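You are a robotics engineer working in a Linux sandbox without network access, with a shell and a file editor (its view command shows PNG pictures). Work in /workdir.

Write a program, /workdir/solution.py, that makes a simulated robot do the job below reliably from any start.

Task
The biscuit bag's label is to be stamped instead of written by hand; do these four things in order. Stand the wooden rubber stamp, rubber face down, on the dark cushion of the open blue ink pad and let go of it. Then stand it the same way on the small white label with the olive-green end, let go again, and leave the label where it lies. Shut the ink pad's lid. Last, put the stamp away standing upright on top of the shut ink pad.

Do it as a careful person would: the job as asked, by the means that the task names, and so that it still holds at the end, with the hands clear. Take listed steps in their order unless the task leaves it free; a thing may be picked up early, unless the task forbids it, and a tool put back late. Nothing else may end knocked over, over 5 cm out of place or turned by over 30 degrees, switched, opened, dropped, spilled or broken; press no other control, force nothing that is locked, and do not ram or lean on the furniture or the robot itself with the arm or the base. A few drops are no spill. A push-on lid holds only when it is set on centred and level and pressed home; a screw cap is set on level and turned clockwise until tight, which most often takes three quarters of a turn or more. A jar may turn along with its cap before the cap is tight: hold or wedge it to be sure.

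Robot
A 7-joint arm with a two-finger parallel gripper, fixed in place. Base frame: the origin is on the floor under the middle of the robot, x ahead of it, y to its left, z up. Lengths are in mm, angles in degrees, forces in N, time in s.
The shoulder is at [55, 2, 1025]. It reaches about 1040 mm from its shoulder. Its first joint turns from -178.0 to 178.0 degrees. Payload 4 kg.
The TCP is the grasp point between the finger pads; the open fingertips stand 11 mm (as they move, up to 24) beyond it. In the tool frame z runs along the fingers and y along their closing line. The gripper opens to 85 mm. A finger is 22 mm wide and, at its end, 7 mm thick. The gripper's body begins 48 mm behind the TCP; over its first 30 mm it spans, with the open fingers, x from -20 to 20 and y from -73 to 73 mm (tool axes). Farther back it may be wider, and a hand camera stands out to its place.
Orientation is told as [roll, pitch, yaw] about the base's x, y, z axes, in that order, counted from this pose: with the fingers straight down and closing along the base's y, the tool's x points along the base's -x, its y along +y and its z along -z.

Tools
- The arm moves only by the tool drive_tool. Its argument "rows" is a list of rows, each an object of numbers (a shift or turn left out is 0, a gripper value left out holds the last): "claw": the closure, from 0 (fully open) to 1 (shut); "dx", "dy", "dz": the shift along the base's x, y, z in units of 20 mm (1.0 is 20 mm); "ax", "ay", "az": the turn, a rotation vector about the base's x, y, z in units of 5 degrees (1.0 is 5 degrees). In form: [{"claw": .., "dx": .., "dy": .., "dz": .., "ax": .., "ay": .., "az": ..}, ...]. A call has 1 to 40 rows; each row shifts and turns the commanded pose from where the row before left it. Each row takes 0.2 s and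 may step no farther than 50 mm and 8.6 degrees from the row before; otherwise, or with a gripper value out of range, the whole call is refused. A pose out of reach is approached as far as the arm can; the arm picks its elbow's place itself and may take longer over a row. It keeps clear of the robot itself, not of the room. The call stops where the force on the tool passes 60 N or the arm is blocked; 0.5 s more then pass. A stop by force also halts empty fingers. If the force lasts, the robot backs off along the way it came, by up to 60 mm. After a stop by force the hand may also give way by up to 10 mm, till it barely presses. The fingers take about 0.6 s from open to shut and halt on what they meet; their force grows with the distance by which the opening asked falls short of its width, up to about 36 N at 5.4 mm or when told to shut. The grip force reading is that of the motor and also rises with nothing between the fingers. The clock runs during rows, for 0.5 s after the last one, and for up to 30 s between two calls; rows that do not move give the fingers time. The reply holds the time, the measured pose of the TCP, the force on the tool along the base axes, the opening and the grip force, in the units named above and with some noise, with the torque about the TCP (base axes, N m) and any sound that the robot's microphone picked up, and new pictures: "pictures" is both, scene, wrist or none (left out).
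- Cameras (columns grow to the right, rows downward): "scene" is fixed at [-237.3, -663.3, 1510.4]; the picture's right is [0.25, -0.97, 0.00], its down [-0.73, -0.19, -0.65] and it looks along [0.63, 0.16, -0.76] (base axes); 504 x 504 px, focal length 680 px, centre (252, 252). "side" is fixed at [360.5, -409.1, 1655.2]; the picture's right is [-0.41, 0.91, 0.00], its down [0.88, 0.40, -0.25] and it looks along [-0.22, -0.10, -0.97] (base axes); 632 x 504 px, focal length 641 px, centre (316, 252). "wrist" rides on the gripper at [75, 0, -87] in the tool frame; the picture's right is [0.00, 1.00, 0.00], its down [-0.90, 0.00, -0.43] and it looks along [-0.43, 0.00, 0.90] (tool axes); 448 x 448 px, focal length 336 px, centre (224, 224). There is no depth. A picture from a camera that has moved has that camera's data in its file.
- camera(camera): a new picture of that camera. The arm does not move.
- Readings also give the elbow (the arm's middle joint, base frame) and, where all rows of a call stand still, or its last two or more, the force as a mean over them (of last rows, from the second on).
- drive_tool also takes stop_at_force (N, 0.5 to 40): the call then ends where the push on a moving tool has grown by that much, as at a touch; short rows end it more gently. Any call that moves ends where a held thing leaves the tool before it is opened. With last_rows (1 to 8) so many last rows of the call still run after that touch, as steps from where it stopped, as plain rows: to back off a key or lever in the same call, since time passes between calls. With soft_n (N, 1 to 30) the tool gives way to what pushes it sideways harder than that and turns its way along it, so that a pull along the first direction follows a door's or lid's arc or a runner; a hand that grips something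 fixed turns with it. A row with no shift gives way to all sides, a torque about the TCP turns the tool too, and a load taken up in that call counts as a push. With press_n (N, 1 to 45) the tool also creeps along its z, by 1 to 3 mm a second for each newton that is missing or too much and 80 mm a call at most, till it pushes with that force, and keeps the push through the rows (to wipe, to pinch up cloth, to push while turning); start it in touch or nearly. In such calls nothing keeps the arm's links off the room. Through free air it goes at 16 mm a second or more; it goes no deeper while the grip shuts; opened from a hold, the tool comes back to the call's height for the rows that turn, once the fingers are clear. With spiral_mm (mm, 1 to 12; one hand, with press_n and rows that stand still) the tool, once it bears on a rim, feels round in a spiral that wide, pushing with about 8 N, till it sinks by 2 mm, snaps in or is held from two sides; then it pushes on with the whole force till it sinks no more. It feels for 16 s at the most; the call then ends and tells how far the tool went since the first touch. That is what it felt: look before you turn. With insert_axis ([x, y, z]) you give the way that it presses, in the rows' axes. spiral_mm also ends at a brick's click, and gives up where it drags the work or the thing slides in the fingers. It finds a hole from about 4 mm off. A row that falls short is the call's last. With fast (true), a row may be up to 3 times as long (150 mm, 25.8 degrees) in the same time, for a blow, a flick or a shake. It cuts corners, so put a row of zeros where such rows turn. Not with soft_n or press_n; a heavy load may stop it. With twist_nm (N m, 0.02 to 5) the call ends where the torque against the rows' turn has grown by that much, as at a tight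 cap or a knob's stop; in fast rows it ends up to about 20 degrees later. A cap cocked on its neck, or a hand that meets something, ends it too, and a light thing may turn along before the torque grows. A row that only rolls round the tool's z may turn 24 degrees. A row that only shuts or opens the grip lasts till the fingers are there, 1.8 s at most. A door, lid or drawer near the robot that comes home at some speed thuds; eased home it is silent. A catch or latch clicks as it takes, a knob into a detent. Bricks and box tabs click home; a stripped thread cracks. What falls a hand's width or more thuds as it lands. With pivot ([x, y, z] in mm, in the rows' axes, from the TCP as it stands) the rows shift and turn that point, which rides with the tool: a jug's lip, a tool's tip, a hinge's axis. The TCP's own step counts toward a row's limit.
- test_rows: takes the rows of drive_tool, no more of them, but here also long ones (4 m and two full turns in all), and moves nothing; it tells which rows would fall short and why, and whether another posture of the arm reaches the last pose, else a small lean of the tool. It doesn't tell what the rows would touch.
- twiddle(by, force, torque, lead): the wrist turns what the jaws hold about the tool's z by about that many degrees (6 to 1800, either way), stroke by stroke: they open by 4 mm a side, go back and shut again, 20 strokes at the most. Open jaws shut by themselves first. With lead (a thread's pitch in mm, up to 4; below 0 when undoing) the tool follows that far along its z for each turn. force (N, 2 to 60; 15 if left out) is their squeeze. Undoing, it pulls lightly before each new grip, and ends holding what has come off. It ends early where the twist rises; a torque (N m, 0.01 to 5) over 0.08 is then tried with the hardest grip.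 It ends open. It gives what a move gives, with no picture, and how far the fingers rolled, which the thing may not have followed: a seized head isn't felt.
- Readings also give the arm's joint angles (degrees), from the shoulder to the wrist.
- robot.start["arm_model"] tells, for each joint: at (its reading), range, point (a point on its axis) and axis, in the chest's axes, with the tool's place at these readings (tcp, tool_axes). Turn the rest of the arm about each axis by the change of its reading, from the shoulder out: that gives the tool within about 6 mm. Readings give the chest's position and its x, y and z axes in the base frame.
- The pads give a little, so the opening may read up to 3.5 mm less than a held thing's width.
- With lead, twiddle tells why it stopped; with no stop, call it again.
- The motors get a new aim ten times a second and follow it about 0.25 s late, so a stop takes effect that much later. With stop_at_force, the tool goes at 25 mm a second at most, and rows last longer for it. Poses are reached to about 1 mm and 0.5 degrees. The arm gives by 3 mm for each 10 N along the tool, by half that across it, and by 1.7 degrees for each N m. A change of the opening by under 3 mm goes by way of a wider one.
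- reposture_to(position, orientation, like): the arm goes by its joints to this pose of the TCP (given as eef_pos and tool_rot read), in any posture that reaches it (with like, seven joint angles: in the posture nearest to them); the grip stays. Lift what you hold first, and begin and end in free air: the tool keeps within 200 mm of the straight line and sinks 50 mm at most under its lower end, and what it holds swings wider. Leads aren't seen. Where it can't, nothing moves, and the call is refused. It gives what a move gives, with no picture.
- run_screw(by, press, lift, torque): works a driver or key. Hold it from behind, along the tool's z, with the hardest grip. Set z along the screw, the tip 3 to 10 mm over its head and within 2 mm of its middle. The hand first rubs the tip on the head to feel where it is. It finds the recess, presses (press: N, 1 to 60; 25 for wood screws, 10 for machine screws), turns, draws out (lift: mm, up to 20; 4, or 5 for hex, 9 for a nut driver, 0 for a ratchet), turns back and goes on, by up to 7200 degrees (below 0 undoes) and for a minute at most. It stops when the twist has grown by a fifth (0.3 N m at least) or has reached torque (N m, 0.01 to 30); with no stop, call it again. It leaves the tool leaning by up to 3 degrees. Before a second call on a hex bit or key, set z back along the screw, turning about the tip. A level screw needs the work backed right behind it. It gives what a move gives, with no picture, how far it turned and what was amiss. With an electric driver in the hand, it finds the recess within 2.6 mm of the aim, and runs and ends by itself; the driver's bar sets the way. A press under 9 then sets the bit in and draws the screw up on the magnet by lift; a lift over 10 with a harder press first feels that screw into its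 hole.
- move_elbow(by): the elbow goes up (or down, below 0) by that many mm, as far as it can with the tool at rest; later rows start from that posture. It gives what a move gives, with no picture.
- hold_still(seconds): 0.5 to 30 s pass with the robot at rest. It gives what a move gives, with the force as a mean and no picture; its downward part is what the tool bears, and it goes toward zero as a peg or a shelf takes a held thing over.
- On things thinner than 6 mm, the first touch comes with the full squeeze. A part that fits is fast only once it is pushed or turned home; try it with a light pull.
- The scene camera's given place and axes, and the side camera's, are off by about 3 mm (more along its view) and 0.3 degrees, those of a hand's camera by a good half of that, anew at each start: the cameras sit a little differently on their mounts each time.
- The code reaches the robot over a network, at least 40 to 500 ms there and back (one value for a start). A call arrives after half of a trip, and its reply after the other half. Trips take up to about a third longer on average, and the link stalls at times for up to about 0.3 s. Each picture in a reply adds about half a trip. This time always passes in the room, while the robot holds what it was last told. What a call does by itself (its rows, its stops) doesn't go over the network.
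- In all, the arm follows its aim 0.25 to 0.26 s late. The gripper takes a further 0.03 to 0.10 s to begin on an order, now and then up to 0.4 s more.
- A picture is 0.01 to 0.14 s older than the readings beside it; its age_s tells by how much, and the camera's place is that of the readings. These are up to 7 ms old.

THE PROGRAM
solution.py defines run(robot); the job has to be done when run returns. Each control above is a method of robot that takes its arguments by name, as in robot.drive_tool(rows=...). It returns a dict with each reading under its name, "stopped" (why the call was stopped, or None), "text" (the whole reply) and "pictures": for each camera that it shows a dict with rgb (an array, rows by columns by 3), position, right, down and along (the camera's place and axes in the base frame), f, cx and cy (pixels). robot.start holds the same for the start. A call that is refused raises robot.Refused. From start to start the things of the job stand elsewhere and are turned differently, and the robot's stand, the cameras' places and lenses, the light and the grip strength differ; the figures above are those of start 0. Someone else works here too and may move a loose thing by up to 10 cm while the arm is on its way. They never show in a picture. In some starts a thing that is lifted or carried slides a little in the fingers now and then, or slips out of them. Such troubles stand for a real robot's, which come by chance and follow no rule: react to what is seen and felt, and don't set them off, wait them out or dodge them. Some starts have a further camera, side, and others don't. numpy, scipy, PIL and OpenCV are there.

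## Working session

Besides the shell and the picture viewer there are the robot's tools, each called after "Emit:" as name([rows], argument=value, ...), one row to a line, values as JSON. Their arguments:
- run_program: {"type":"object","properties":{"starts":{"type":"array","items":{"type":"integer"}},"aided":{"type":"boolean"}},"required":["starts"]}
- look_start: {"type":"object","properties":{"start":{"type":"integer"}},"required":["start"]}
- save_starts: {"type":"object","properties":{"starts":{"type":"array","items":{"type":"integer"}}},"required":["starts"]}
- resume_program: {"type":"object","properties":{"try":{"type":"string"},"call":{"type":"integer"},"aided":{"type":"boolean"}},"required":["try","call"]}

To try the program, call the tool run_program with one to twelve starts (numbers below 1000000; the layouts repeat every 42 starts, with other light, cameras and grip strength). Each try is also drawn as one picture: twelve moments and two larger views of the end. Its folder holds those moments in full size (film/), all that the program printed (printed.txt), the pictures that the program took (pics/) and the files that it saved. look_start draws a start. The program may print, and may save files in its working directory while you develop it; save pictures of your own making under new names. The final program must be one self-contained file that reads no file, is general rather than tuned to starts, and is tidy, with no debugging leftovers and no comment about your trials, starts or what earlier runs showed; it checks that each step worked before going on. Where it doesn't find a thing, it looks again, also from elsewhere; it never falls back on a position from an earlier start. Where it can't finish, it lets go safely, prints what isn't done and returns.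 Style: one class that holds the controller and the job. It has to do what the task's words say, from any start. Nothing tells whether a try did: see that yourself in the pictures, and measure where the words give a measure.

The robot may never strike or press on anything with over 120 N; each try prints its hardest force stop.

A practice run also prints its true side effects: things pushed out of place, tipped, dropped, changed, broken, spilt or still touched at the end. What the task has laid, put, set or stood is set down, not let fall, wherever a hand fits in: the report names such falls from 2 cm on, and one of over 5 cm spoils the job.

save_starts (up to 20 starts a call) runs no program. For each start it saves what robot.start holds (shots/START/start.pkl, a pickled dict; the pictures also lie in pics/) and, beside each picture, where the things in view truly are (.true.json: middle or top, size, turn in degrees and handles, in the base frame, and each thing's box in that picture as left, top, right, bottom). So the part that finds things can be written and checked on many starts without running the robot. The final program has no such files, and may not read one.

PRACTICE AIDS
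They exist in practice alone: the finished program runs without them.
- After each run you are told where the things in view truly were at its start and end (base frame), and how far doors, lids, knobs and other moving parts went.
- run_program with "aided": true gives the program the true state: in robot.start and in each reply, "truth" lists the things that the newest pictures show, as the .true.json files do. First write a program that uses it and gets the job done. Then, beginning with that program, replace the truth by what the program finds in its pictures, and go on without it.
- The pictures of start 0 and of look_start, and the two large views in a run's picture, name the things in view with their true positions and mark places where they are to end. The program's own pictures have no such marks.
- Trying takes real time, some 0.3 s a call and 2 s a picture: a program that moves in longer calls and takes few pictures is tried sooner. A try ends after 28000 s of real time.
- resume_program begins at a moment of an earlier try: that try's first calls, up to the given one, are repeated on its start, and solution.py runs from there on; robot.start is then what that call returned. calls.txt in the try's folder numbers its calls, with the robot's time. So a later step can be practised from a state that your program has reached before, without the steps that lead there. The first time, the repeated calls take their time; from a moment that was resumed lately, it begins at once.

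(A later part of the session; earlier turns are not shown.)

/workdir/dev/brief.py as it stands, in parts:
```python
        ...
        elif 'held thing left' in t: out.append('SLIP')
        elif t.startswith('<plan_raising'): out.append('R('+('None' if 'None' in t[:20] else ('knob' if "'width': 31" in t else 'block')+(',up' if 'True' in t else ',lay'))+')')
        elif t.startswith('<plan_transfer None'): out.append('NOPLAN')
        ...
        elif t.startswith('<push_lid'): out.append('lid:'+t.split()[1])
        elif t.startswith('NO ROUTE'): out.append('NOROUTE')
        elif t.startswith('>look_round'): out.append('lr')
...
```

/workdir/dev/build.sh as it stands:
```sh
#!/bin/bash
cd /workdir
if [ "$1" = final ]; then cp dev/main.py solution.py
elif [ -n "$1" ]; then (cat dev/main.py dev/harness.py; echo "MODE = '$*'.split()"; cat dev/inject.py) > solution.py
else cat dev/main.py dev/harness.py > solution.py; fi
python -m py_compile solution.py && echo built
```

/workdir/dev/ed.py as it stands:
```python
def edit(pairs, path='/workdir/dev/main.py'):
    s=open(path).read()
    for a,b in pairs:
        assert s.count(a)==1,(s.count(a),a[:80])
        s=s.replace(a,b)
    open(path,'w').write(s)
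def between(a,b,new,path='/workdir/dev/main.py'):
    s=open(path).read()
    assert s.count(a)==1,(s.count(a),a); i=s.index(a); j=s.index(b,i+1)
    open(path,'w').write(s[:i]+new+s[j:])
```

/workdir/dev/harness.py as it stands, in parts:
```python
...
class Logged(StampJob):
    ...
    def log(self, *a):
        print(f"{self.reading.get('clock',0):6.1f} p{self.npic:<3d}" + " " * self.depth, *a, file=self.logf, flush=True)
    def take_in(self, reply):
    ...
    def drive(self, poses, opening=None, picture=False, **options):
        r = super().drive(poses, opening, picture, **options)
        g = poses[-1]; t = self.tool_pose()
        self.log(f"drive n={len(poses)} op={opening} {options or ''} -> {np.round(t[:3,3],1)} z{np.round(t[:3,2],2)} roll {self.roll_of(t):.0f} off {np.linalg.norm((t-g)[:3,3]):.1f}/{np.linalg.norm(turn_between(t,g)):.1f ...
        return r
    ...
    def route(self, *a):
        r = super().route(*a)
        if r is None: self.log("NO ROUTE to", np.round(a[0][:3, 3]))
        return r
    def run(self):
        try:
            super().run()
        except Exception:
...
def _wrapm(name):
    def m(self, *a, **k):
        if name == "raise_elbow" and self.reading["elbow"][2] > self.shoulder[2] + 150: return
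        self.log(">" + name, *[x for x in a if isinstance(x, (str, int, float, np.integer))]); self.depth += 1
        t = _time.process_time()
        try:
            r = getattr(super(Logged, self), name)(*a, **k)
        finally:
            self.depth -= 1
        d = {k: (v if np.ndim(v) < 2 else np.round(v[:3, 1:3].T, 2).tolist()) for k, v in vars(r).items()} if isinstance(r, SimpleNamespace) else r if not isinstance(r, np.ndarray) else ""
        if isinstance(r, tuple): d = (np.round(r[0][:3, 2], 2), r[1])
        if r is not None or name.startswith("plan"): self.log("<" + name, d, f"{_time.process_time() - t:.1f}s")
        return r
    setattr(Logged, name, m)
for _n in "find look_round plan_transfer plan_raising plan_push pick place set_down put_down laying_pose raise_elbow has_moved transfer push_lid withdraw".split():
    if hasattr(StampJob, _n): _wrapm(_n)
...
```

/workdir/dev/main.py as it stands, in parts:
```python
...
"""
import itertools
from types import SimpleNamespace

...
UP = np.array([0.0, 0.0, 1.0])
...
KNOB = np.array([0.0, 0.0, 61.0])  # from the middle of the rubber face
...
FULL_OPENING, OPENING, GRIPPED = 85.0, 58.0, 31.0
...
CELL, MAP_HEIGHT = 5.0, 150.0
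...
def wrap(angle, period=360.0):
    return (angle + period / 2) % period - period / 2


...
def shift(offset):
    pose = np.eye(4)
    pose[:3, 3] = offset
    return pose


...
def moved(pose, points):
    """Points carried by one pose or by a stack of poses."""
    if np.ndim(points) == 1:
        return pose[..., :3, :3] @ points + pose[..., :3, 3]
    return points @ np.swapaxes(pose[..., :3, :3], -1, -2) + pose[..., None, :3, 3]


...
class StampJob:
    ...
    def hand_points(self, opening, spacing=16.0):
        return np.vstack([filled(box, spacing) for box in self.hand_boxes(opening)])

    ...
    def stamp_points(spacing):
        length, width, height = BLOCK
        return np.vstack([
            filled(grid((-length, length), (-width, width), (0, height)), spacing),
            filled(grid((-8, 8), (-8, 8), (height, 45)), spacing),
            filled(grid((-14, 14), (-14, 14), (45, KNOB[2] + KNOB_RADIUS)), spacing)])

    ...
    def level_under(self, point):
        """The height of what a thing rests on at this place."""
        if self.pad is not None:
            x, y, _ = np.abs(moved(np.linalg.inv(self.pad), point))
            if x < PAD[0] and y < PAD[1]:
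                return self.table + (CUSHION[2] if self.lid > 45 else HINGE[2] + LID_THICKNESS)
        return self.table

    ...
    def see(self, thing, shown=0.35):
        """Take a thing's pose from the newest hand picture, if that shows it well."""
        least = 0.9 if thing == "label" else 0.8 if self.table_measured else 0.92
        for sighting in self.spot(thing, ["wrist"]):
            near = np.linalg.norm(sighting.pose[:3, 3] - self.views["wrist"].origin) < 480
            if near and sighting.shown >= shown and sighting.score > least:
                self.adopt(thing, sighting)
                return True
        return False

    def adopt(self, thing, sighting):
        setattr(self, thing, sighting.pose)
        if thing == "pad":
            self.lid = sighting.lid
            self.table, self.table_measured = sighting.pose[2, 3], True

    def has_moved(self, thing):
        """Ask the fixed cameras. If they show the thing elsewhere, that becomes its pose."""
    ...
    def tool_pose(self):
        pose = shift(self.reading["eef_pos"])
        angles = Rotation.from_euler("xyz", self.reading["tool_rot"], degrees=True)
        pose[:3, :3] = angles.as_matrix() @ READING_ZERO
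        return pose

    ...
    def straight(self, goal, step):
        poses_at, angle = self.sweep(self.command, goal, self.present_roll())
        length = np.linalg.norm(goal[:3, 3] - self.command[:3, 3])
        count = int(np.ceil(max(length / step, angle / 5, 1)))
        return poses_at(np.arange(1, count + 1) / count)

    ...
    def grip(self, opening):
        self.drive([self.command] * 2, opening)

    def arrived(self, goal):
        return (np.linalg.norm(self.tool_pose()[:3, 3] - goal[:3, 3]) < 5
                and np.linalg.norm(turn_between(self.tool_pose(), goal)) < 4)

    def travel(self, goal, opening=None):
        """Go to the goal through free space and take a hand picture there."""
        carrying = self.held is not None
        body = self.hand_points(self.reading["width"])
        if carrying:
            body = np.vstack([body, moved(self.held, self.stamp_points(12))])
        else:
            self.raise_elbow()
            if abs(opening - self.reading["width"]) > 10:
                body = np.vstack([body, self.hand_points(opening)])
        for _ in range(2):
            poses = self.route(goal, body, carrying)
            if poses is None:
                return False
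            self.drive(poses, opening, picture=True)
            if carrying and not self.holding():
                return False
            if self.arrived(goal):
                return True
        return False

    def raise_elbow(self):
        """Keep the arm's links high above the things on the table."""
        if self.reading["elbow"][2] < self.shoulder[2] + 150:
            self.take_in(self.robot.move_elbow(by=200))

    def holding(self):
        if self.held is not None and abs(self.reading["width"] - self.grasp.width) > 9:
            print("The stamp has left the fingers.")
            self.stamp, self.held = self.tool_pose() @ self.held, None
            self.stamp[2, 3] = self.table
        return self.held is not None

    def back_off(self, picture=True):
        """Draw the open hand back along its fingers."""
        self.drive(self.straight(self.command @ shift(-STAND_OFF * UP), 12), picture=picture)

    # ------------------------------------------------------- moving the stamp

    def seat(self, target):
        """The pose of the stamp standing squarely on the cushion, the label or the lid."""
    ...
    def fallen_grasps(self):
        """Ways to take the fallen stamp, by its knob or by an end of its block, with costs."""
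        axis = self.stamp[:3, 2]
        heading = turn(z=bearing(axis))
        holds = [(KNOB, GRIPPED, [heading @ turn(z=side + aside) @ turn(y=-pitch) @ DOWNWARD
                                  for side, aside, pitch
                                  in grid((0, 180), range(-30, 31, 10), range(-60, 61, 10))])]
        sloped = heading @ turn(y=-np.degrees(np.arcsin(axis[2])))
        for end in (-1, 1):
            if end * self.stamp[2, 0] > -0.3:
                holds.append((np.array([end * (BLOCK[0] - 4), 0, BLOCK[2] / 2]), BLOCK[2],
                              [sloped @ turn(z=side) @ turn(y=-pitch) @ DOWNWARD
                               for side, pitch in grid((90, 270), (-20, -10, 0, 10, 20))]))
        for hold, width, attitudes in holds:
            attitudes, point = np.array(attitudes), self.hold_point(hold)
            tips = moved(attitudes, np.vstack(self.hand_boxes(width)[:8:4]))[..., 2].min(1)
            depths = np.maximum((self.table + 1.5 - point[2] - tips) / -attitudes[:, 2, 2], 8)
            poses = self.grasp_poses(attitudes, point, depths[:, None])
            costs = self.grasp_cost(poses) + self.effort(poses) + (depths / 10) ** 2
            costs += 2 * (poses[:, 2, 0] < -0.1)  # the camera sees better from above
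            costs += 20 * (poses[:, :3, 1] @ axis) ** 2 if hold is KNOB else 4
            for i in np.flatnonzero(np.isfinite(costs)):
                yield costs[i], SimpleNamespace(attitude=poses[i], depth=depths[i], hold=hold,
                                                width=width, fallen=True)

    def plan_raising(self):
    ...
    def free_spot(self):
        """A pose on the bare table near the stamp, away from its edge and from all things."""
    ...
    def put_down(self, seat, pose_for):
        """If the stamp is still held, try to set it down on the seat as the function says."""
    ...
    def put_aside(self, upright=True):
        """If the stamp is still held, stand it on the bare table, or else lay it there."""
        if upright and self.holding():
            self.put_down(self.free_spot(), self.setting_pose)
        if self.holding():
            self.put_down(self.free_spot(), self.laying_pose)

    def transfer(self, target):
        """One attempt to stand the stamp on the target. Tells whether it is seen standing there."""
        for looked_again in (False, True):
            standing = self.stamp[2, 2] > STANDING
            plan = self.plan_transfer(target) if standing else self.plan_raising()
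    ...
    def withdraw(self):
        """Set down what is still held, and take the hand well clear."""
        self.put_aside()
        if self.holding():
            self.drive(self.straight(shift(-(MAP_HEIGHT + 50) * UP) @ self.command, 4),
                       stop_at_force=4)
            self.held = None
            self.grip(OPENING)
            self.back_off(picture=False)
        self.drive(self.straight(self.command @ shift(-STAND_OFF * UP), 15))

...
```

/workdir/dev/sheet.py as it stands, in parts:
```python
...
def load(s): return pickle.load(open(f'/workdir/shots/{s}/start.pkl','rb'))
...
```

Emit:
run_program(starts=[852,857,864,865], aided=true)

```text
start 852: the program ran to its end; ended at 484 s after 176 calls; force stops 0; side effects: none; picture: runs/029_start852/film.png
truly, at the start (base frame, mm): rubber stamp middle [61.0, -486.0, 789.0], turned 79.0 degrees; ink pad middle [332.0, -374.0, 757.0], turned -113.0 degrees; sticky label middle [26.0, -741.0, 752.0], turned 50.0 degrees; ink pad lid middle [385.0, -396.0, 788.0], turned to 115.1 degrees (shut 0.0, open 180.0); tongs middle [655.0, -265.0, 765.0], turned -129.0 degrees; pillow biscuit middle [766.0, -312.0, 759.0], turned -20.0 degrees; pillow biscuit middle [784.0, -295.0, 759.0], turned -72.0 degrees; pillow biscuit middle [800.0, -272.0, 759.0], turned -46.0 degrees; pillow biscuit middle [816.0, -256.0, 759.0], turned -15.0 degrees; pillow biscuit middle [782.0, -330.0, 759.0], turned -52.0 degrees; pillow biscuit middle [800.0, -309.0, 759.0], turned -10.0 degrees; pillow biscuit dish middle [810.0, -300.0, 764.0], turned -130.0 degrees; pillow biscuit middle [816.0, -292.0, 759.0], turned -13.0 degrees; pillow biscuit middle [833.0, -273.0, 759.0], turned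 -87.0 degrees; pillow biscuit middle [818.0, -326.0, 759.0], turned 30.0 degrees; pillow biscuit middle [806.0, -348.0, 759.0], turned -85.0 degrees
truly, at the end (base frame, mm): rubber stamp middle [331.0, -371.0, 805.0], turned -112.0 degrees; ink pad middle [329.0, -373.0, 757.0], turned -112.0 degrees; sticky label middle [26.0, -741.0, 752.0], turned 50.0 degrees; ink pad lid middle [329.0, -373.0, 765.0], turned to -0.0 degrees (shut 0.0, open 180.0); kitchen scale tare button middle [624.0, -498.0, 769.0], slid to -0.0 (shut 0.0, open 2.0); blue marker pen middle [198.0, -716.0, 822.0], turned -102.0 degrees; tongs middle [655.0, -265.0, 765.0], turned -129.0 degrees; mesh pen holder middle [160.0, -717.0, 796.0], turned -131.0 degrees
truly, parts that move: ink pad lid turns from 0 (shut) to 180 (open) degrees: 115.1 at the start, -0 to 115.2 on the way, -0 at the end; kitchen scale tare button slides from 0 (shut) to 2 (open) mm: -0 at the start, -0 to -0 on the way, -0 at the end
Done: find the ink pad, the label and the stamp.
The stamp has left the fingers.
Done: stand the stamp on the cushion.
The stamp has left the fingers.
Done: stand the stamp on the label.
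Done: shut the lid.
The stamp has left the fingers.
Done: stand the stamp on the shut ink pad.

start 857: the program ran to its end; ended at 200 s after 68 calls; force stops 0; side effects: stamp tipped; picture: runs/029_start857/film.png
truly, at the start (base frame, mm): rubber stamp middle [127.0, -489.0, 789.0], turned -18.0 degrees; ink pad middle [279.0, -375.0, 757.0], turned 86.0 degrees; sticky label middle [29.0, -719.0, 752.0], turned -42.0 degrees; ink pad lid middle [222.0, -370.0, 788.0], turned to 115.1 degrees (shut 0.0, open 180.0); blue marker pen middle [192.0, -652.0, 822.0], turned -102.0 degrees; mesh pen holder middle [154.0, -653.0, 796.0], turned -131.0 degrees; blue marker cap middle [181.0, -663.0, 768.0], turned -102.0 degrees; backing paper middle [29.0, -719.0, 750.0], turned -42.0 degrees
truly, at the end (base frame, mm): rubber stamp middle [288.0, -688.0, 772.0], turned 138.0 degrees; ink pad middle [279.0, -375.0, 757.0], turned 86.0 degrees; sticky label middle [29.0, -719.0, 752.0], turned -42.0 degrees; ink pad lid middle [222.0, -370.0, 788.0], turned to 115.1 degrees (shut 0.0, open 180.0); blue marker pen middle [191.0, -653.0, 822.0], turned -103.0 degrees; blue marker cap middle [180.0, -664.0, 768.0], turned -103.0 degrees; mesh pen holder middle [153.0, -653.0, 796.0], turned -132.0 degrees; backing paper middle [29.0, -719.0, 750.0], turned -42.0 degrees; kitchen scale tare button middle [589.0, -462.0, 769.0], slid to -0.0 (shut 0.0, open 2.0)
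truly, parts that move: ink pad lid turns from 0 (shut) to 180 (open) degrees: 115.1 at the start, 115.1 to 115.1 on the way, 115.1 at the end; kitchen scale tare button slides from 0 (shut) to 2 (open) mm: -0 at the start, -0 to -0 on the way, -0 at the end
Done: find the ink pad, the label and the stamp.
The stamp has left the fingers.
Stopped: there is no place to set the stamp down. Not done: stand the stamp on the cushion; stand the stamp on the label; shut the lid; stand the stamp on the shut ink pad.

start 864: the program ran to its end; ended at 146 s after 34 calls; force stops 0; side effects: stamp tipped; stamp was dropped, not set down; picture: runs/029_start864/film.png
truly, at the start (base frame, mm): rubber stamp middle [23.0, -488.0, 789.0], turned -49.0 degrees; ink pad middle [207.0, -317.0, 757.0], turned 152.0 degrees; sticky label middle [46.0, -627.0, 752.0], turned 21.0 degrees; ink pad lid middle [180.0, -367.0, 788.0], turned to 115.1 degrees (shut 0.0, open 180.0); backing paper middle [46.0, -627.0, 750.0], turned 21.0 degrees; blue marker pen middle [120.0, -723.0, 822.0], turned -102.0 degrees; mesh pen holder middle [82.0, -724.0, 796.0], turned -131.0 degrees; blue marker cap middle [109.0, -734.0, 768.0], turned -102.0 degrees
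truly, at the end (base frame, mm): rubber stamp middle [190.0, -336.0, 775.0], turned -31.0 degrees; ink pad middle [207.0, -319.0, 757.0], turned 151.0 degrees; sticky label middle [46.0, -627.0, 752.0], turned 21.0 degrees; ink pad lid middle [172.0, -382.0, 752.0], turned to 180.0 degrees (shut 0.0, open 180.0); backing paper middle [46.0, -627.0, 750.0], turned 21.0 degrees; blue marker pen middle [120.0, -723.0, 822.0], turned -102.0 degrees; mesh pen holder middle [82.0, -724.0, 796.0], turned -131.0 degrees
truly, parts that move: ink pad lid turns from 0 (shut) to 180 (open) degrees: 115.1 at the start, 115.1 to 180 on the way, 180 at the end
Done: find the ink pad, the label and the stamp.
The stamp has left the fingers.
Stopped: there is no clear way to bring the stamp to the cushion. Not done: stand the stamp on the cushion; stand the stamp on the label; shut the lid; stand the stamp on the shut ink pad.

start 865: the program ran to its end; ended at 385 s after 152 calls; force stops 0; side effects: none; picture: runs/029_start865/film.png
truly, at the start (base frame, mm): rubber stamp middle [71.0, -516.0, 789.0], turned 54.0 degrees; ink pad middle [203.0, -456.0, 757.0], turned 69.0 degrees; sticky label middle [122.0, -634.0, 752.0], turned -12.0 degrees; ink pad lid middle [149.0, -436.0, 788.0], turned to 115.1 degrees (shut 0.0, open 180.0); backing paper middle [122.0, -634.0, 750.0], turned -12.0 degrees
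truly, at the end (base frame, mm): rubber stamp middle [208.0, -460.0, 805.0], turned 67.0 degrees; ink pad middle [207.0, -458.0, 757.0], turned 70.0 degrees; sticky label middle [124.0, -639.0, 752.0], turned -34.0 degrees; ink pad lid middle [207.0, -458.0, 765.0], turned to -0.0 degrees (shut 0.0, open 180.0); backing paper middle [124.0, -639.0, 750.0], turned -34.0 degrees; blue marker pen middle [123.0, -791.0, 822.0], turned -102.0 degrees; mesh pen holder middle [85.0, -792.0, 796.0], turned -131.0 degrees
truly, parts that move: ink pad lid turns from 0 (shut) to 180 (open) degrees: 115.1 at the start, -0 to 115.3 on the way, -0 at the end
Done: find the ink pad, the label and the stamp.
The stamp has left the fingers.
Done: stand the stamp on the cushion.
The stamp has left the fingers.
Done: stand the stamp on the label.
Done: shut the lid.
The stamp has left the fingers.
Done: stand the stamp on the shut ink pad.
```

```bash
cd /workdir; python dev/brief.py runs/029_*; grep -v "loose\|  spot" runs/029_start857/log.txt | cut -c1-200 | tail -70
```

```text
029_start852 lr |cus #drop1 placeF fallen |cus R(knob,up) fallen |cus |lab #drop2 placeF fallen |cus R(knob,up) fallen |cus |lab lid:pressed |lid #drop3 placeF fallen |lid R(knob,up) fallen |lid
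029_start857 lr |cus #drop1 placeF fallen |cus R(knob,up) fallen pickF fallen |cus R(knob,up) fallen pickF fallen |cus R(knob,up) fallen pickF fallen |cus R(knob,up) fallen
029_start864 lr |cus #drop1 placeF fallen |cus R(None) lr lr fallen R(None)
029_start865 |cus #drop1 placeF fallen |cus R(knob,up) fallen |cus |lab #drop2 MOVED:sticky label MOVED:backing pape placeF |cus |lab lid:pressed |lid #drop3 placeF MOVED:sticky label MOVED:backing pape fallen |lid R(knob,up) fallen |lid
 103.8 p27    see pad True [ 281.4 -374.8  750.1] yaw 85.6 tilt 0.0 ERR [2.4 0.2 0.1] -0.4 truetilt 0 lid 116
 103.8 p27  <transfer False 6.3s
 103.8 p27  >transfer cushion
 103.8 p27   >plan_raising
 103.8 p27   <plan_raising {'attitude': [[0.99, -0.16, 0.0], [-0.1, -0.63, -0.77]], 'depth': np.float64(10.92476137457292), 'hold': array([ 0.,  0., 61.]), 'width': 31.0, 'fallen': True, 'upright': np
 103.8 p27   >pick
 103.8 p27    !!! MOVED rubber stamp [242.0, -625.0, 772.0] -> [243.0, -633.0, 773.0] 
 113.6 p28    drive n=37 op=58.0  -> [ 255.2 -602.8  826.4] z[-0.11 -0.64 -0.76] roll 141 off 4.3/0.5 w=58.7 g=2.4 F=[-1.7, 1.9, 7.2] j=[-76, 47, -24, 102, 98, 39, 60] 
 113.6 p28    see stamp True [ 235.1 -595.9  786.5] yaw 90.9 tilt 107.7 ERR [-0.   0.8  1.6] 0.9 truetilt 109 
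 113.6 p28    !!! MOVED rubber stamp [243.0, -633.0, 773.0] -> [251.0, -644.0, 772.0] 
 118.4 p30    drive n=12 op=None {'stop_at_force': 6} -> [ 250.8 -643.9  778.1] z[-0.1  -0.63 -0.77] roll 143 off 3.5/0.2 w=58.4 g=0.1 F=[-0.8, 0.5, -0.4] j=[-77, 55, -22, 95, 101, 37, 60] STOP in row
 120.5 p31    drive n=6 op=None  -> [ 256.2 -606.9  825.5] z[-0.1  -0.63 -0.77] roll 141 off 2.0/0.1 w=58.4 g=0.0 F=[0.1, 0.2, -0.7] j=[-76, 48, -23, 101, 96, 38, 61] 
 120.5 p31   <pick False 2.6s
 120.5 p31   >find stamp
 130.0 p34    drive n=24 op=85.0  -> [ 191.8 -619.4  955.1] z[ 0.4   0.07 -0.91] roll 99 off 1.6/0.1 w=84.8 g=0.1 F=[0.7, -1.0, 0.7] j=[-103, 58, -45, 46, 13, 84, 85] 
 130.0 p34    see stamp True [ 242.5 -606.9  785.5] yaw 105.8 tilt 106.6 ERR [0.5 0.8 2.3] 2.8 truetilt 108 
 130.0 p34   >find pad
 134.8 p37    drive n=12 op=85.0  -> [ 223.5 -382.3  919.4] z[ 0.4   0.07 -0.91] roll 93 off 1.2/0.2 w=84.8 g=0.0 F=[-0.1, 0.3, 0.2] j=[-121, 35, -54, 106, 6, 48, 79] 
 134.8 p37    see pad True [ 280.3 -373.9  750.1] yaw 85.7 tilt 0.0 ERR [1.3 1.1 0.1] -0.3 truetilt 0 lid 115
 134.8 p37  <transfer False 8.3s
 134.8 p37  >transfer cushion
 134.8 p37   >plan_raising
 134.8 p37   <plan_raising {'attitude': [[-0.96, 0.28, 0.0], [-0.24, -0.83, -0.5]], 'depth': np.float64(9.416636838022844), 'hold': array([ 0.,  0., 61.]), 'width': 31.0, 'fallen': True, 'upright': np
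 134.8 p37   >pick
 143.7 p38    drive n=32 op=58.0  -> [ 272.4 -605.6  803.6] z[-0.24 -0.83 -0.5 ] roll -56 off 1.2/0.1 w=58.2 g=0.1 F=[0.0, 0.2, 0.2] j=[-14, 75, 61, 106, 0, -7, -78] 
 143.7 p38    see stamp True [ 242.9 -610.5  786.2] yaw 105.1 tilt 107.4 ERR [1.  0.4 2.5] 1.1 truetilt 108 
 143.7 p38    !!! MOVED rubber stamp [251.0, -647.0, 772.0] -> [266.0, -687.0, 772.0] 
 147.7 p39    drive n=11 op=None {'stop_at_force': 6} -> [ 257.8 -657.8  772.2] z[-0.24 -0.83 -0.5 ] roll -51 off 2.1/0.1 w=58.2 g=0.0 F=[0.6, -0.1, 1.5] j=[-22, 79, 60, 98, -1, -8, -78] 
 147.7 p39    see stamp True [ 245.2 -657.5  787. ] yaw 126.8 tilt 108.4 ERR [1.8 0.1 2.7] -0.2 truetilt 108 
 150.4 p40    drive n=6 op=None  -> [ 272.4 -609.4  802.4] z[-0.24 -0.83 -0.5 ] roll -56 off 1.4/0.1 w=58.2 g=0.1 F=[-0.8, 0.1, 0.6] j=[-14, 75, 61, 106, -1, -7, -77] 
 150.4 p40   <pick False 2.5s
 150.4 p40   >find stamp
 150.4 p42    >raise_elbow
 161.8 p43    drive n=11 op=85.0  -> [ 270.2 -610.2  954.5] z[-0.2  -0.35 -0.91] roll -59 off 1.7/0.2 w=85.3 g=0.0 F=[0.9, 0.4, -0.1] j=[-72, 43, -21, 68, -140, -64, 102] 
 161.8 p43    see stamp True [ 246.1 -656.9  785.6] yaw 124.1 tilt 106.7 ERR [2.6 0.3 2.4] -2.9 truetilt 108 
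 161.8 p43   >find pad
 167.6 p46    drive n=14 op=85.0  -> [ 283.3 -321.3  920.4] z[-0.07 -0.4  -0.91] roll -62 off 2.0/0.3 w=85.3 g=0.1 F=[1.1, 0.2, 0.2] j=[-62, 16, -29, 122, -133, -42, 80] 
 167.6 p46    see pad True [ 281.4 -375.   750.1] yaw 85.9 tilt 0.0 ERR [2.4 0.  0.1] -0.1 truetilt 0 lid 116
 167.6 p46  <transfer False 8.4s
 167.6 p46  >transfer cushion
 167.6 p46   >plan_raising
 167.6 p46   <plan_raising {'attitude': [[-0.89, -0.46, 0.0], [0.08, -0.15, -0.98]], 'depth': np.float64(8.444029248562655), 'hold': array([ 0.,  0., 61.]), 'width': 31.0, 'fallen': True, 'upright': n
 167.6 p46   >pick
 174.2 p47    drive n=19 op=58.0  -> [ 274.  -691.9  834.9] z[ 0.08 -0.16 -0.98] roll 10 off 2.2/0.2 w=58.4 g=0.1 F=[-0.2, 0.4, -0.3] j=[-86, 66, -41, 44, -141, -69, 175] 
 174.2 p47    see stamp True [ 246.  -658.9  790.5] yaw 126.8 tilt 111.7 ERR [ 2.1 -0.6  4.1] -0.2 truetilt 108 
 177.9 p48    drive n=11 op=None {'stop_at_force': 6} -> [ 278.2 -701.6  775.7] z[ 0.08 -0.16 -0.98] roll 10 off 2.0/0.2 w=58.4 g=0.0 F=[0.3, 0.5, -0.1] j=[-85, 72, -40, 43, -139, -65, 175] 
 177.9 p48    see stamp True [ 245.2 -658.8  788.6] yaw 126.5 tilt 109.8 ERR [ 1.8 -0.7  3.4] -0.5 truetilt 108 
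 179.7 p48    drive n=1 op=None {'stop_at_force': 6} -> [ 280.5 -703.   776.4] z[ 0.08 -0.16 -0.98] roll 10 off 1.4/0.2 w=58.4 g=0.0 F=[-0.4, 0.3, 0.9] j=[-85, 72, -41, 42, -139, -65, 175] 
 181.1 p48    drive n=2 op=38.0  -> [ 280.6 -703.   776.4] z[ 0.08 -0.16 -0.98] roll 10 off 1.3/0.2 w=38.3 g=0.0 F=[-0.6, 0.8, 0.4] j=[-85, 72, -41, 42, -139, -65, 175] 
 182.4 p48    drive n=2 op=0  -> [ 280.7 -703.   776.6] z[ 0.08 -0.16 -0.98] roll 10 off 1.1/0.2 w=29.7 g=38.5 F=[0.6, -0.5, 0.4] j=[-85, 72, -41, 42, -139, -65, 175] 
 184.2 p49    drive n=5 op=None  -> [ 281.9 -703.7  800.2] z[ 0.08 -0.16 -0.98] roll 10 off 0.7/0.2 w=30.6 g=38.7 F=[0.0, -1.1, -0.9] j=[-84, 71, -41, 40, -140, -68, 175] 
 184.2 p49    held True [ 244.5 -656.4  801.9] yaw 120.0 tilt 101.7 ERR [ 1.7 -0.9  4. ] -10.0 truetilt 97 knob [-2.7 -0.9 10.4]
 184.2 p49   <pick True 2.5s
 184.2 p49   >put_down
 184.2 p49    >laying_pose
 184.2 p49    <laying_pose  0.0s
 187.5 p50    drive n=30 op=None  -> [ 296.4 -701.1  809.9] z[ 0.1  -0.14 -0.98] roll 18 off 113.3/121.6 w=30.7 g=39.3 F=[0.0, 0.6, -0.5] j=[-88, 85, -97, 38, -87, -88, 175] 
 189.2 p51    drive n=28 op=None  -> [ 297.5 -700.4  810. ] z[ 0.1  -0.14 -0.98] roll 18 off 112.4/121.1 w=30.7 g=39.0 F=[0.4, 0.2, -1.1] j=[-88, 85, -96, 38, -87, -88, 176] 
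 189.2 p51  >withdraw
 189.2 p51   >put_down
 189.2 p51   >put_down
 189.2 p51    >laying_pose
 189.2 p51    <laying_pose  0.0s
 191.4 p52    drive n=28 op=None  -> [ 298.1 -698.4  810.3] z[ 0.1  -0.15 -0.98] roll 19 off 112.3/119.4 w=30.7 g=38.6 F=[-0.1, -0.2, 1.1] j=[-88, 85, -95, 39, -88, -87, 175] 
 193.2 p53    drive n=27 op=None  -> [ 297.2 -697.6  810.3] z[ 0.1  -0.15 -0.98] roll 19 off 111.8/118.9 w=30.7 g=38.8 F=[-0.5, -0.3, 0.5] j=[-88, 85, -96, 40, -88, -87, 176] 
 194.9 p53   drive n=50 op=None {'stop_at_force': 4} -> [ 298.9 -697.3  798.1] z[ 0.1  -0.15 -0.98] roll 19 off 187.8/0.3 w=30.4 g=38.9 F=[0.2, -0.1, -1.3] j=[-88, 86, -95, 41, -87, -86, 175] STOP in 
 196.2 p53   drive n=2 op=58.0  -> [ 298.7 -697.5  798.2] z[ 0.1  -0.15 -0.98] roll 19 off 0.3/0.0 w=58.0 g=0.1 F=[0.2, 0.5, -0.2] j=[-88, 86, -95, 41, -87, -86, 175] 
 198.0 p53   drive n=5 op=None  -> [ 292.9 -686.3  857.6] z[ 0.11 -0.15 -0.98] roll 19 off 2.0/0.4 w=58.0 g=0.1 F=[-0.8, 0.3, 0.1] j=[-90, 81, -96, 42, -90, -90, 174] 
 199.8 p53   drive n=5 op=None  -> [ 286.6 -678.   915.6] z[ 0.11 -0.15 -0.98] roll 20 off 1.2/0.4 w=58.0 g=0.1 F=[0.4, 1.0, 0.1] j=[-89, 77, -100, 40, -90, -96, 176] 
 199.8 p53  cpu 49
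```

View /workdir/runs/029_start857/film.png

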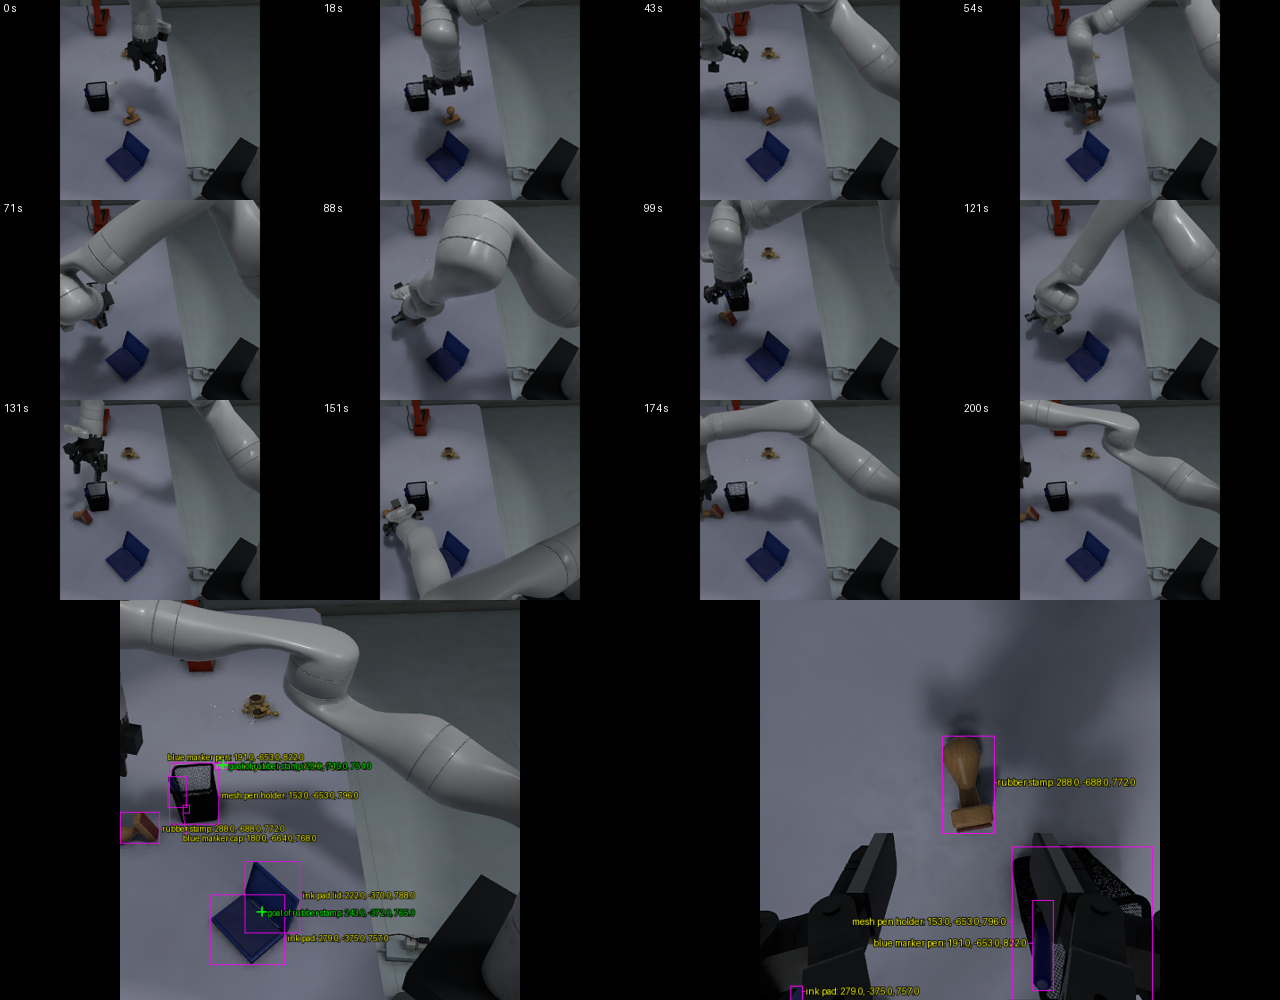

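```bash
cd /workdir; python - <<'EOF'
import glob,pickle,re,numpy as np
print(sorted(set(int(pickle.load(open(f,'rb'))['joint angles'][5])//10*10 for f in glob.glob('shots/*/start.pkl'))), len(glob.glob('shots/*/start.pkl')))
for r in sorted(glob.glob('runs/02*/log.txt')):
    J=np.array([eval(m) for m in re.findall(r' j=(\[[^\]]*\])',open(r).read())])
    if len(J) and (J[:,5].min()<20 or np.abs(J[:,6]).max()>165): print(r[5:18],'j6min',J[:,5].min(),'j7',np.abs(J[:,6]).max(),'j3',np.abs(J[:,2]).max())
m=pickle.load(open(glob.glob('shots/*/start.pkl')[0],'rb'))['arm_model']; print(m['range'])
EOF
grep -v "loose\|  spot" runs/029_start864/log.txt | cut -c1-170 | tail -22
```

```text
[60, 70, 80] 42
021_start195/ j6min 16 j7 101 j3 54
022_start195/ j6min 4 j7 101 j3 57
022_start279/ j6min 3 j7 144 j3 58
022_start3333 j6min 4 j7 117 j3 57
025_start840/ j6min 8 j7 107 j3 59
025_start841/ j6min 11 j7 109 j3 58
025_start842/ j6min 15 j7 124 j3 66
025_start843/ j6min 10 j7 103 j3 49
025_start844/ j6min 12 j7 102 j3 47
025_start845/ j6min 3 j7 89 j3 81
025_start846/ j6min 10 j7 125 j3 39
025_start848/ j6min 15 j7 97 j3 47
025_start849/ j6min 17 j7 97 j3 49
025_start850/ j6min 15 j7 113 j3 67
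025_start851/ j6min 19 j7 91 j3 59
026_start852/ j6min 4 j7 110 j3 54
026_start853/ j6min 19 j7 103 j3 73
026_start854/ j6min -6 j7 104 j3 45
026_start855/ j6min 12 j7 106 j3 71
026_start856/ j6min 18 j7 90 j3 54
026_start857/ j6min 11 j7 124 j3 59
026_start858/ j6min -34 j7 111 j3 68
026_start859/ j6min -4 j7 121 j3 49
027_start852/ j6min 4 j7 117 j3 50
027_start857/ j6min 12 j7 112 j3 59
027_start858/ j6min 6 j7 111 j3 46
027_start860/ j6min 16 j7 90 j3 47
027_start861/ j6min 17 j7 91 j3 42
027_start862/ j6min 13 j7 118 j3 52
027_start863/ j6min 11 j7 108 j3 48
028_start852/ j6min -77 j7 164 j3 72
028_start857/ j6min 10 j7 147 j3 100
029_start852/ j6min 4 j7 145 j3 80
029_start857/ j6min -96 j7 176 j3 100
029_start865/ j6min -76 j7 161 j3 62
[[-175.0, 175.0], [-126.0, 126.0], [-175.0, 175.0], [2.0, 145.0], [-175.0, 175.0], [-117.0, 117.0], [-175.0, 175.0]]
  88.3 p17    drive n=5 op=85.0  -> [ 159.3 -302.3  917.8] z[ 0.38 -0.14 -0.91] roll 73 off 2.8/0.2 w=85.0 g=0.0 F=[0.8, 0.8, 0.0] j=[-140, 14, -53, 131, -20, 33, 85] 
  88.3 p17    see pad True [ 208.4 -318.2  752.5] yaw 150.9 tilt 0.0 ERR [1.4 0.8 2.5] -0.1 truetilt 0 lid 133
  88.3 p17  <transfer False 13.2s
  88.3 p17  >transfer cushion
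  88.3 p17   >plan_raising
  88.3 p17   <plan_raising None 0.3s
  88.3 p17   >look_round
  94.3 p18    drive n=21 op=85.0  -> [ 284.9 -226.7  974.7] z[-0.32 -0.38 -0.87] roll 68 off 3.1/0.3 w=85.0 g=0.0 F=[-0.3, 0.4, 0.8] j=[-60, 21, -53, 114, 42, 78, 38] 
 100.7 p19    drive n=24 op=85.0  -> [ 136.4 -277.4  996.7] z[ 0.48 -0.27 -0.84] roll 79 off 3.3/0.3 w=85.0 g=0.1 F=[-0.9, 1.2, 0.3] j=[-132, -6, -20, 132, -43, 58, 108] 
 109.6 p20    drive n=33 op=85.0  -> [  89.7 -341.7  975.1] z[ 0.49  0.08 -0.87] roll -62 off 3.5/0.3 w=85.0 g=0.1 F=[0.0, -0.1, -0.7] j=[-144, 26, -50, 106, -10, 65, -69
 109.6 p20   >look_round
 112.1 p21    drive n=5 op=85.0  -> [  49.1 -372.6  974.4] z[ 0.5  -0.   -0.87] roll -66 off 4.3/0.3 w=85.0 g=0.1 F=[0.0, -0.3, -0.1] j=[-146, 27, -45, 103, -11, 65, -71]
 118.5 p22    drive n=24 op=85.0  -> [ 185.1 -287.   998.5] z[-0.1  -0.53 -0.84] roll -63 off 1.0/0.2 w=85.0 g=0.1 F=[-0.2, -0.3, -0.6] j=[-110, -15, -55, 132, 19, 35, -6
 127.0 p23    drive n=33 op=85.0  -> [ 262.9 -293.7  976.8] z[-0.38 -0.32 -0.87] roll 71 off 2.3/0.2 w=85.0 g=0.0 F=[0.6, 0.4, -0.5] j=[-56, 20, -32, 108, 39, 74, 47] 
 127.0 p23   >find stamp
 141.8 p26    drive n=21 op=85.0  -> [ 124.5 -344.3  933.7] z[ 0.35 -0.2  -0.91] roll 68 off 2.3/0.2 w=85.0 g=0.1 F=[0.1, 0.4, 0.1] j=[-117, 10, -20, 126, -30, 39, 90] 
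 141.8 p26    see stamp True [ 170.4 -369.9  764. ] yaw 148.6 tilt 86.8 ERR [ 0.6 -0.7 -8.8] -0.4 truetilt 77 
 141.8 p26   >plan_raising
 141.8 p26   <plan_raising None 0.5s
 141.8 p26  >withdraw
 146.3 p26   drive n=5 op=None  -> [ 103.2 -332.   988.6] z[ 0.35 -0.21 -0.91] roll 73 off 2.1/0.3 w=85.0 g=0.0 F=[-0.4, -0.4, -0.4] j=[-120, 2, -17, 121, -29, 53, 91] 
 146.3 p26  cpu 37
```

View /workdir/runs/029_start864/film.png

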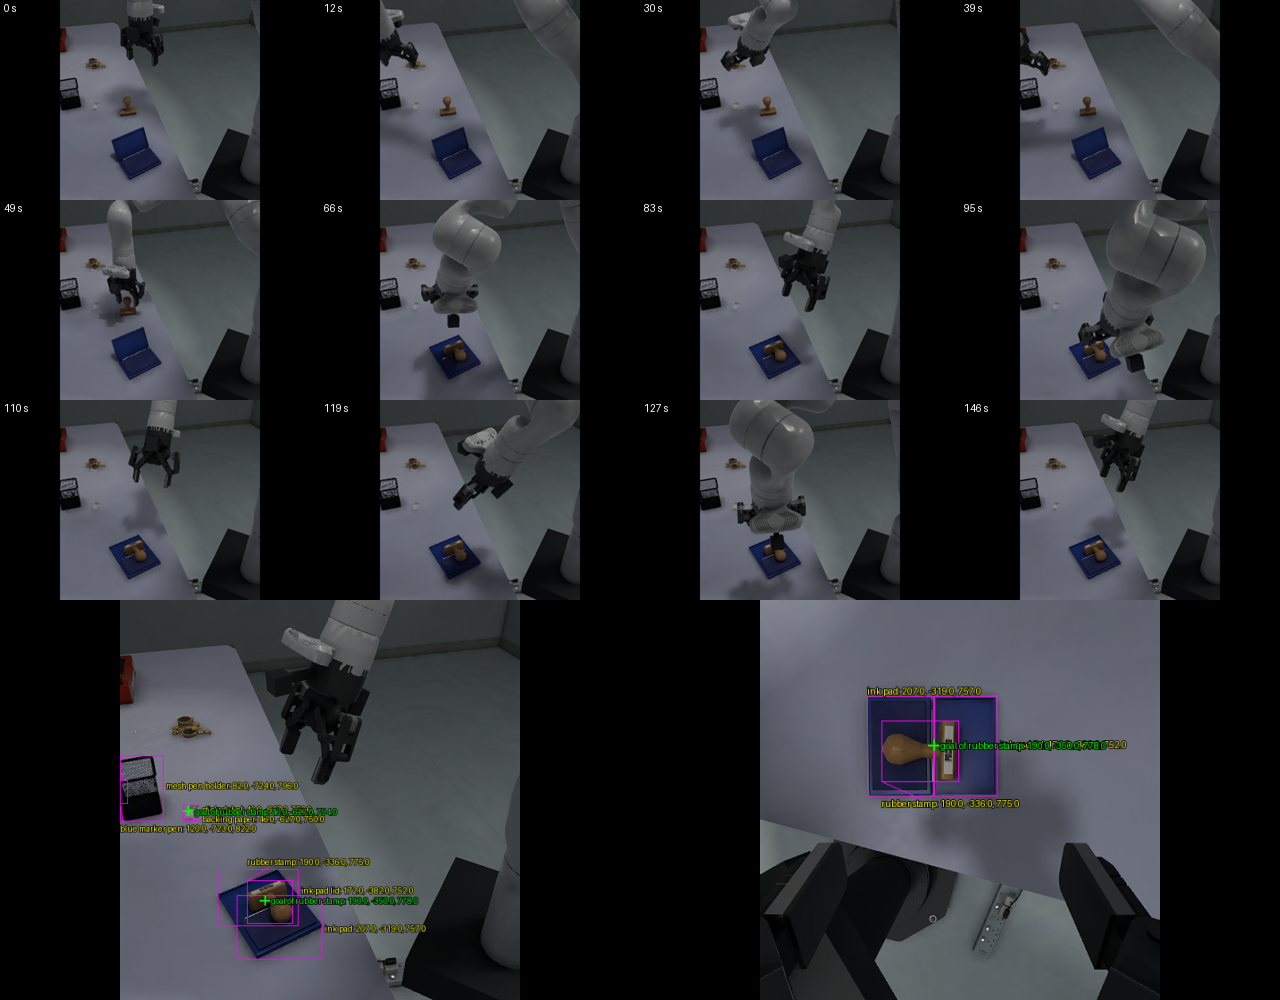

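```bash
cd /workdir; grep -n "" runs/029_start857/calls.txt | sed -n 44,58p | cut -c1-120; cat > solution.py <<'EOF'
import numpy as np
def run(robot):
    r=robot.hold_still(seconds=0.5)
    j=np.array(r["joint angles"]); print(j, r["eef_pos"])
    like=j.copy(); like[[4,6]]=(j[[4,6]]+360)%360-180; like[5]*=-1
    try:
        q=robot.reposture_to(position=r["eef_pos"], orientation=r["tool_rot"], like=like.tolist())
        print(q["text"])
    except robot.Refused as e: print("refused",e)
EOF
```

```text
44:44 134.8 s drive_tool
45:45 143.7 s drive_tool
46:46 147.7 s drive_tool
47:47 150.4 s drive_tool
48:48 150.5 s camera
49:49 150.7 s camera
50:50 158.0 s move_elbow
51:51 161.8 s drive_tool
52:52 162.6 s camera
53:53 162.7 s camera
54:54 167.6 s drive_tool
55:55 174.2 s drive_tool
56:56 177.9 s drive_tool
57:57 179.7 s drive_tool
58:58 181.1 s drive_tool
```

Emit:
resume_program(try="029_start857", call=51)

```text
start 857: the program ran to its end; ended at 172 s after 2 calls; force stops 0; side effects: stamp tipped; picture: runs/030_start857/film.png
truly, at the start (base frame, mm): rubber stamp middle [127.0, -489.0, 789.0], turned -18.0 degrees; ink pad middle [279.0, -375.0, 757.0], turned 86.0 degrees; sticky label middle [29.0, -719.0, 752.0], turned -42.0 degrees; ink pad lid middle [222.0, -370.0, 788.0], turned to 115.1 degrees (shut 0.0, open 180.0); blue marker pen middle [192.0, -652.0, 822.0], turned -102.0 degrees; mesh pen holder middle [154.0, -653.0, 796.0], turned -131.0 degrees; blue marker cap middle [181.0, -663.0, 768.0], turned -102.0 degrees; backing paper middle [29.0, -719.0, 750.0], turned -42.0 degrees
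truly, at the end (base frame, mm): rubber stamp middle [255.0, -518.0, 766.0], turned -84.0 degrees; ink pad middle [279.0, -375.0, 757.0], turned 86.0 degrees; sticky label middle [29.0, -719.0, 752.0], turned -42.0 degrees; ink pad lid middle [222.0, -370.0, 788.0], turned to 115.1 degrees (shut 0.0, open 180.0); blue marker pen middle [192.0, -652.0, 822.0], turned -103.0 degrees; mesh pen holder middle [153.0, -653.0, 796.0], turned -131.0 degrees; blue marker cap middle [180.0, -663.0, 768.0], turned -103.0 degrees; backing paper middle [29.0, -719.0, 750.0], turned -42.0 degrees; kitchen scale tare button middle [589.0, -462.0, 769.0], slid to -0.0 (shut 0.0, open 2.0)
truly, parts that move: ink pad lid turns from 0 (shut) to 180 (open) degrees: 115.1 at the start, 115.1 to 115.1 on the way, 115.1 at the end; kitchen scale tare button slides from 0 (shut) to 2 (open) mm: -0 at the start, -0 to -0 on the way, -0 at the end
[ -73.    42.6  -23.3   70.2 -138.4  -64.1  100. ] [270.5, -604.1, 950.2]
clock: 171.8
eef_pos: [270.7, -604.0, 949.8]
tool_rot: [0.0, 24.1, 60.3]
wrist_force: [0.9, 0.7, 0.7]
moment: [0.03, 0.03, -0.01]
width: 85.4
grasp_force: 0.0
joint angles: [-71.2, 41.9, -19.4, 70.4, 38.9, 62.8, -78.3]
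elbow: [143.2, -266.2, 1338.1]
chest position: [-0.1, -0.1, 1024.9]
chest axes: [[1.0, 0.0, 0.0], [0.0, 1.0, 0.0], [0.0, 0.0, 1.0]]
```

```bash
cd /workdir/dev; cat > /tmp/e.py <<'EOF'
from ed import *
between('    def travel(self','    def holding(','''    def travel(self, goal, opening=None):
        """Go to the goal through free space and take a hand picture there."""
        carrying = self.held is not None
        body = self.hand_points(self.reading["width"])
        if carrying:
            body = np.vstack([body, moved(self.held, self.stamp_points(12))])
        elif abs(opening - self.reading["width"]) > 10:
            body = np.vstack([body, self.hand_points(opening)])
        for _ in range(2):
            if not carrying:
                self.mend_posture()
            poses = self.route(goal, body, carrying)
            if poses is None:
                return False
            self.drive(poses, opening, picture=True)
            if carrying and not self.holding():
                return False
            if self.arrived(goal) and (carrying or not self.flipped()):
                return True
        return self.arrived(goal)

    def flipped(self):
        """Whether the wrist bends the other way round, so that it rolls through another range."""
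        swivel, bend = self.reading["joint angles"][4:6]
        return bend < 0 and abs(swivel) > 90

    def mend_posture(self):
        """Keep the arm's links high above the things on the table, and its wrist the usual way."""
        if self.reading["elbow"][2] < self.shoulder[2] + 150:
            self.take_in(self.robot.move_elbow(by=200))
        if self.flipped():
            rise = max(self.table + MAP_HEIGHT + 80 - self.command[2, 3], 0)
            self.drive(self.straight(shift(rise * UP) @ self.command, 20))
            *arm, swivel, bend, roll = self.reading["joint angles"]
            with contextlib.suppress(self.robot.Refused):
                self.take_in(self.robot.reposture_to(
                    position=self.reading["eef_pos"], orientation=self.reading["tool_rot"],
                    like=[*arm, wrap(swivel + 180), -bend, wrap(roll + 180)]))
            self.command = self.tool_pose()

''')
edit([
('import itertools\n','import contextlib\nimport itertools\n'),
('''            costs += 20 * (poses[:, :3, 1] @ axis) ** 2 if hold is KNOB else 4
            for i in np.flatnonzero(np.isfinite(costs)):
''','''            costs += 20 * (poses[:, :3, 1] @ axis) ** 2 if hold is KNOB else 4
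            x, y, z = moved(np.linalg.inv(poses) @ self.stamp, self.stamp_points(8)).T
            jammed = (abs(x) < 24) & (z < -35) | (abs(x) < 15) & (abs(y) > OPENING / 2 - 4) & (z < 22)
            for i in np.flatnonzero(np.isfinite(costs) & ~jammed.any(0)):
'''),
('''        """If the stamp is still held, stand it on the bare table, or else lay it there."""
''','''        """If the stamp is still held, stand it on the bare table, or else lay it there.
        As a last resort, lower it where it is."""
'''),
('''            self.put_down(self.free_spot(), self.laying_pose)
''','''            self.put_down(self.free_spot(), self.laying_pose)
        if self.holding():
            self.drive(self.straight(shift(-(MAP_HEIGHT + 50) * UP) @ self.command, 4),
                       stop_at_force=4)
            self.let_go()
'''),
('''            return False
        self.stamp, self.held = self.tool_pose() @ self.held, None
        self.grip(OPENING)
        self.back_off()
        return True
''','''            return False
        self.let_go()
        return True

    def let_go(self):
        self.stamp, self.held = self.tool_pose() @ self.held, None
        self.grip(OPENING)
        self.back_off()
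'''),
('''        if self.holding():
            raise RuntimeError("there is no place to set the stamp down")
''',''),
('''        self.put_aside()
        if self.holding():
            self.drive(self.straight(shift(-(MAP_HEIGHT + 50) * UP) @ self.command, 4),
                       stop_at_force=4)
            self.held = None
            self.grip(OPENING)
            self.back_off(picture=False)
''','''        self.put_aside()
'''),
])
edit([('''        if name == "raise_elbow" and self.reading["elbow"][2] > self.shoulder[2] + 150: return
''','''        if name == "mend_posture" and self.reading["elbow"][2] > self.shoulder[2] + 150 and not self.flipped(): return
'''),('raise_elbow has_moved','mend_posture has_moved'),
('''        if r is None: self.log("NO ROUTE to", np.round(a[0][:3, 3]))
''','''        if r is None: self.log("NO ROUTE to", np.round(a[0][:3, 3]))
        elif a[2]:
            st = r @ self.held; h = [moved(s, self.stamp_points(16))[:, 2].min() - self.level_under(s[:3, 3]) for s in st]
            self.log("heights", np.round(h).astype(int).tolist())
''')],'harness.py')
edit([("""(',up' if 'True' in t else ',lay')""","""(',up' if "'upright': np.True_" in t or "'upright': True" in t else ',lay')"""),
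("        elif t.startswith('NO ROUTE')","        elif t.startswith('>mend'): out.append('mend')\n        elif t.startswith('NO ROUTE')")],'brief.py')
EOF
PYTHONPATH=. python /tmp/e.py; cd ..; dev/build.sh
```

```text
built
```

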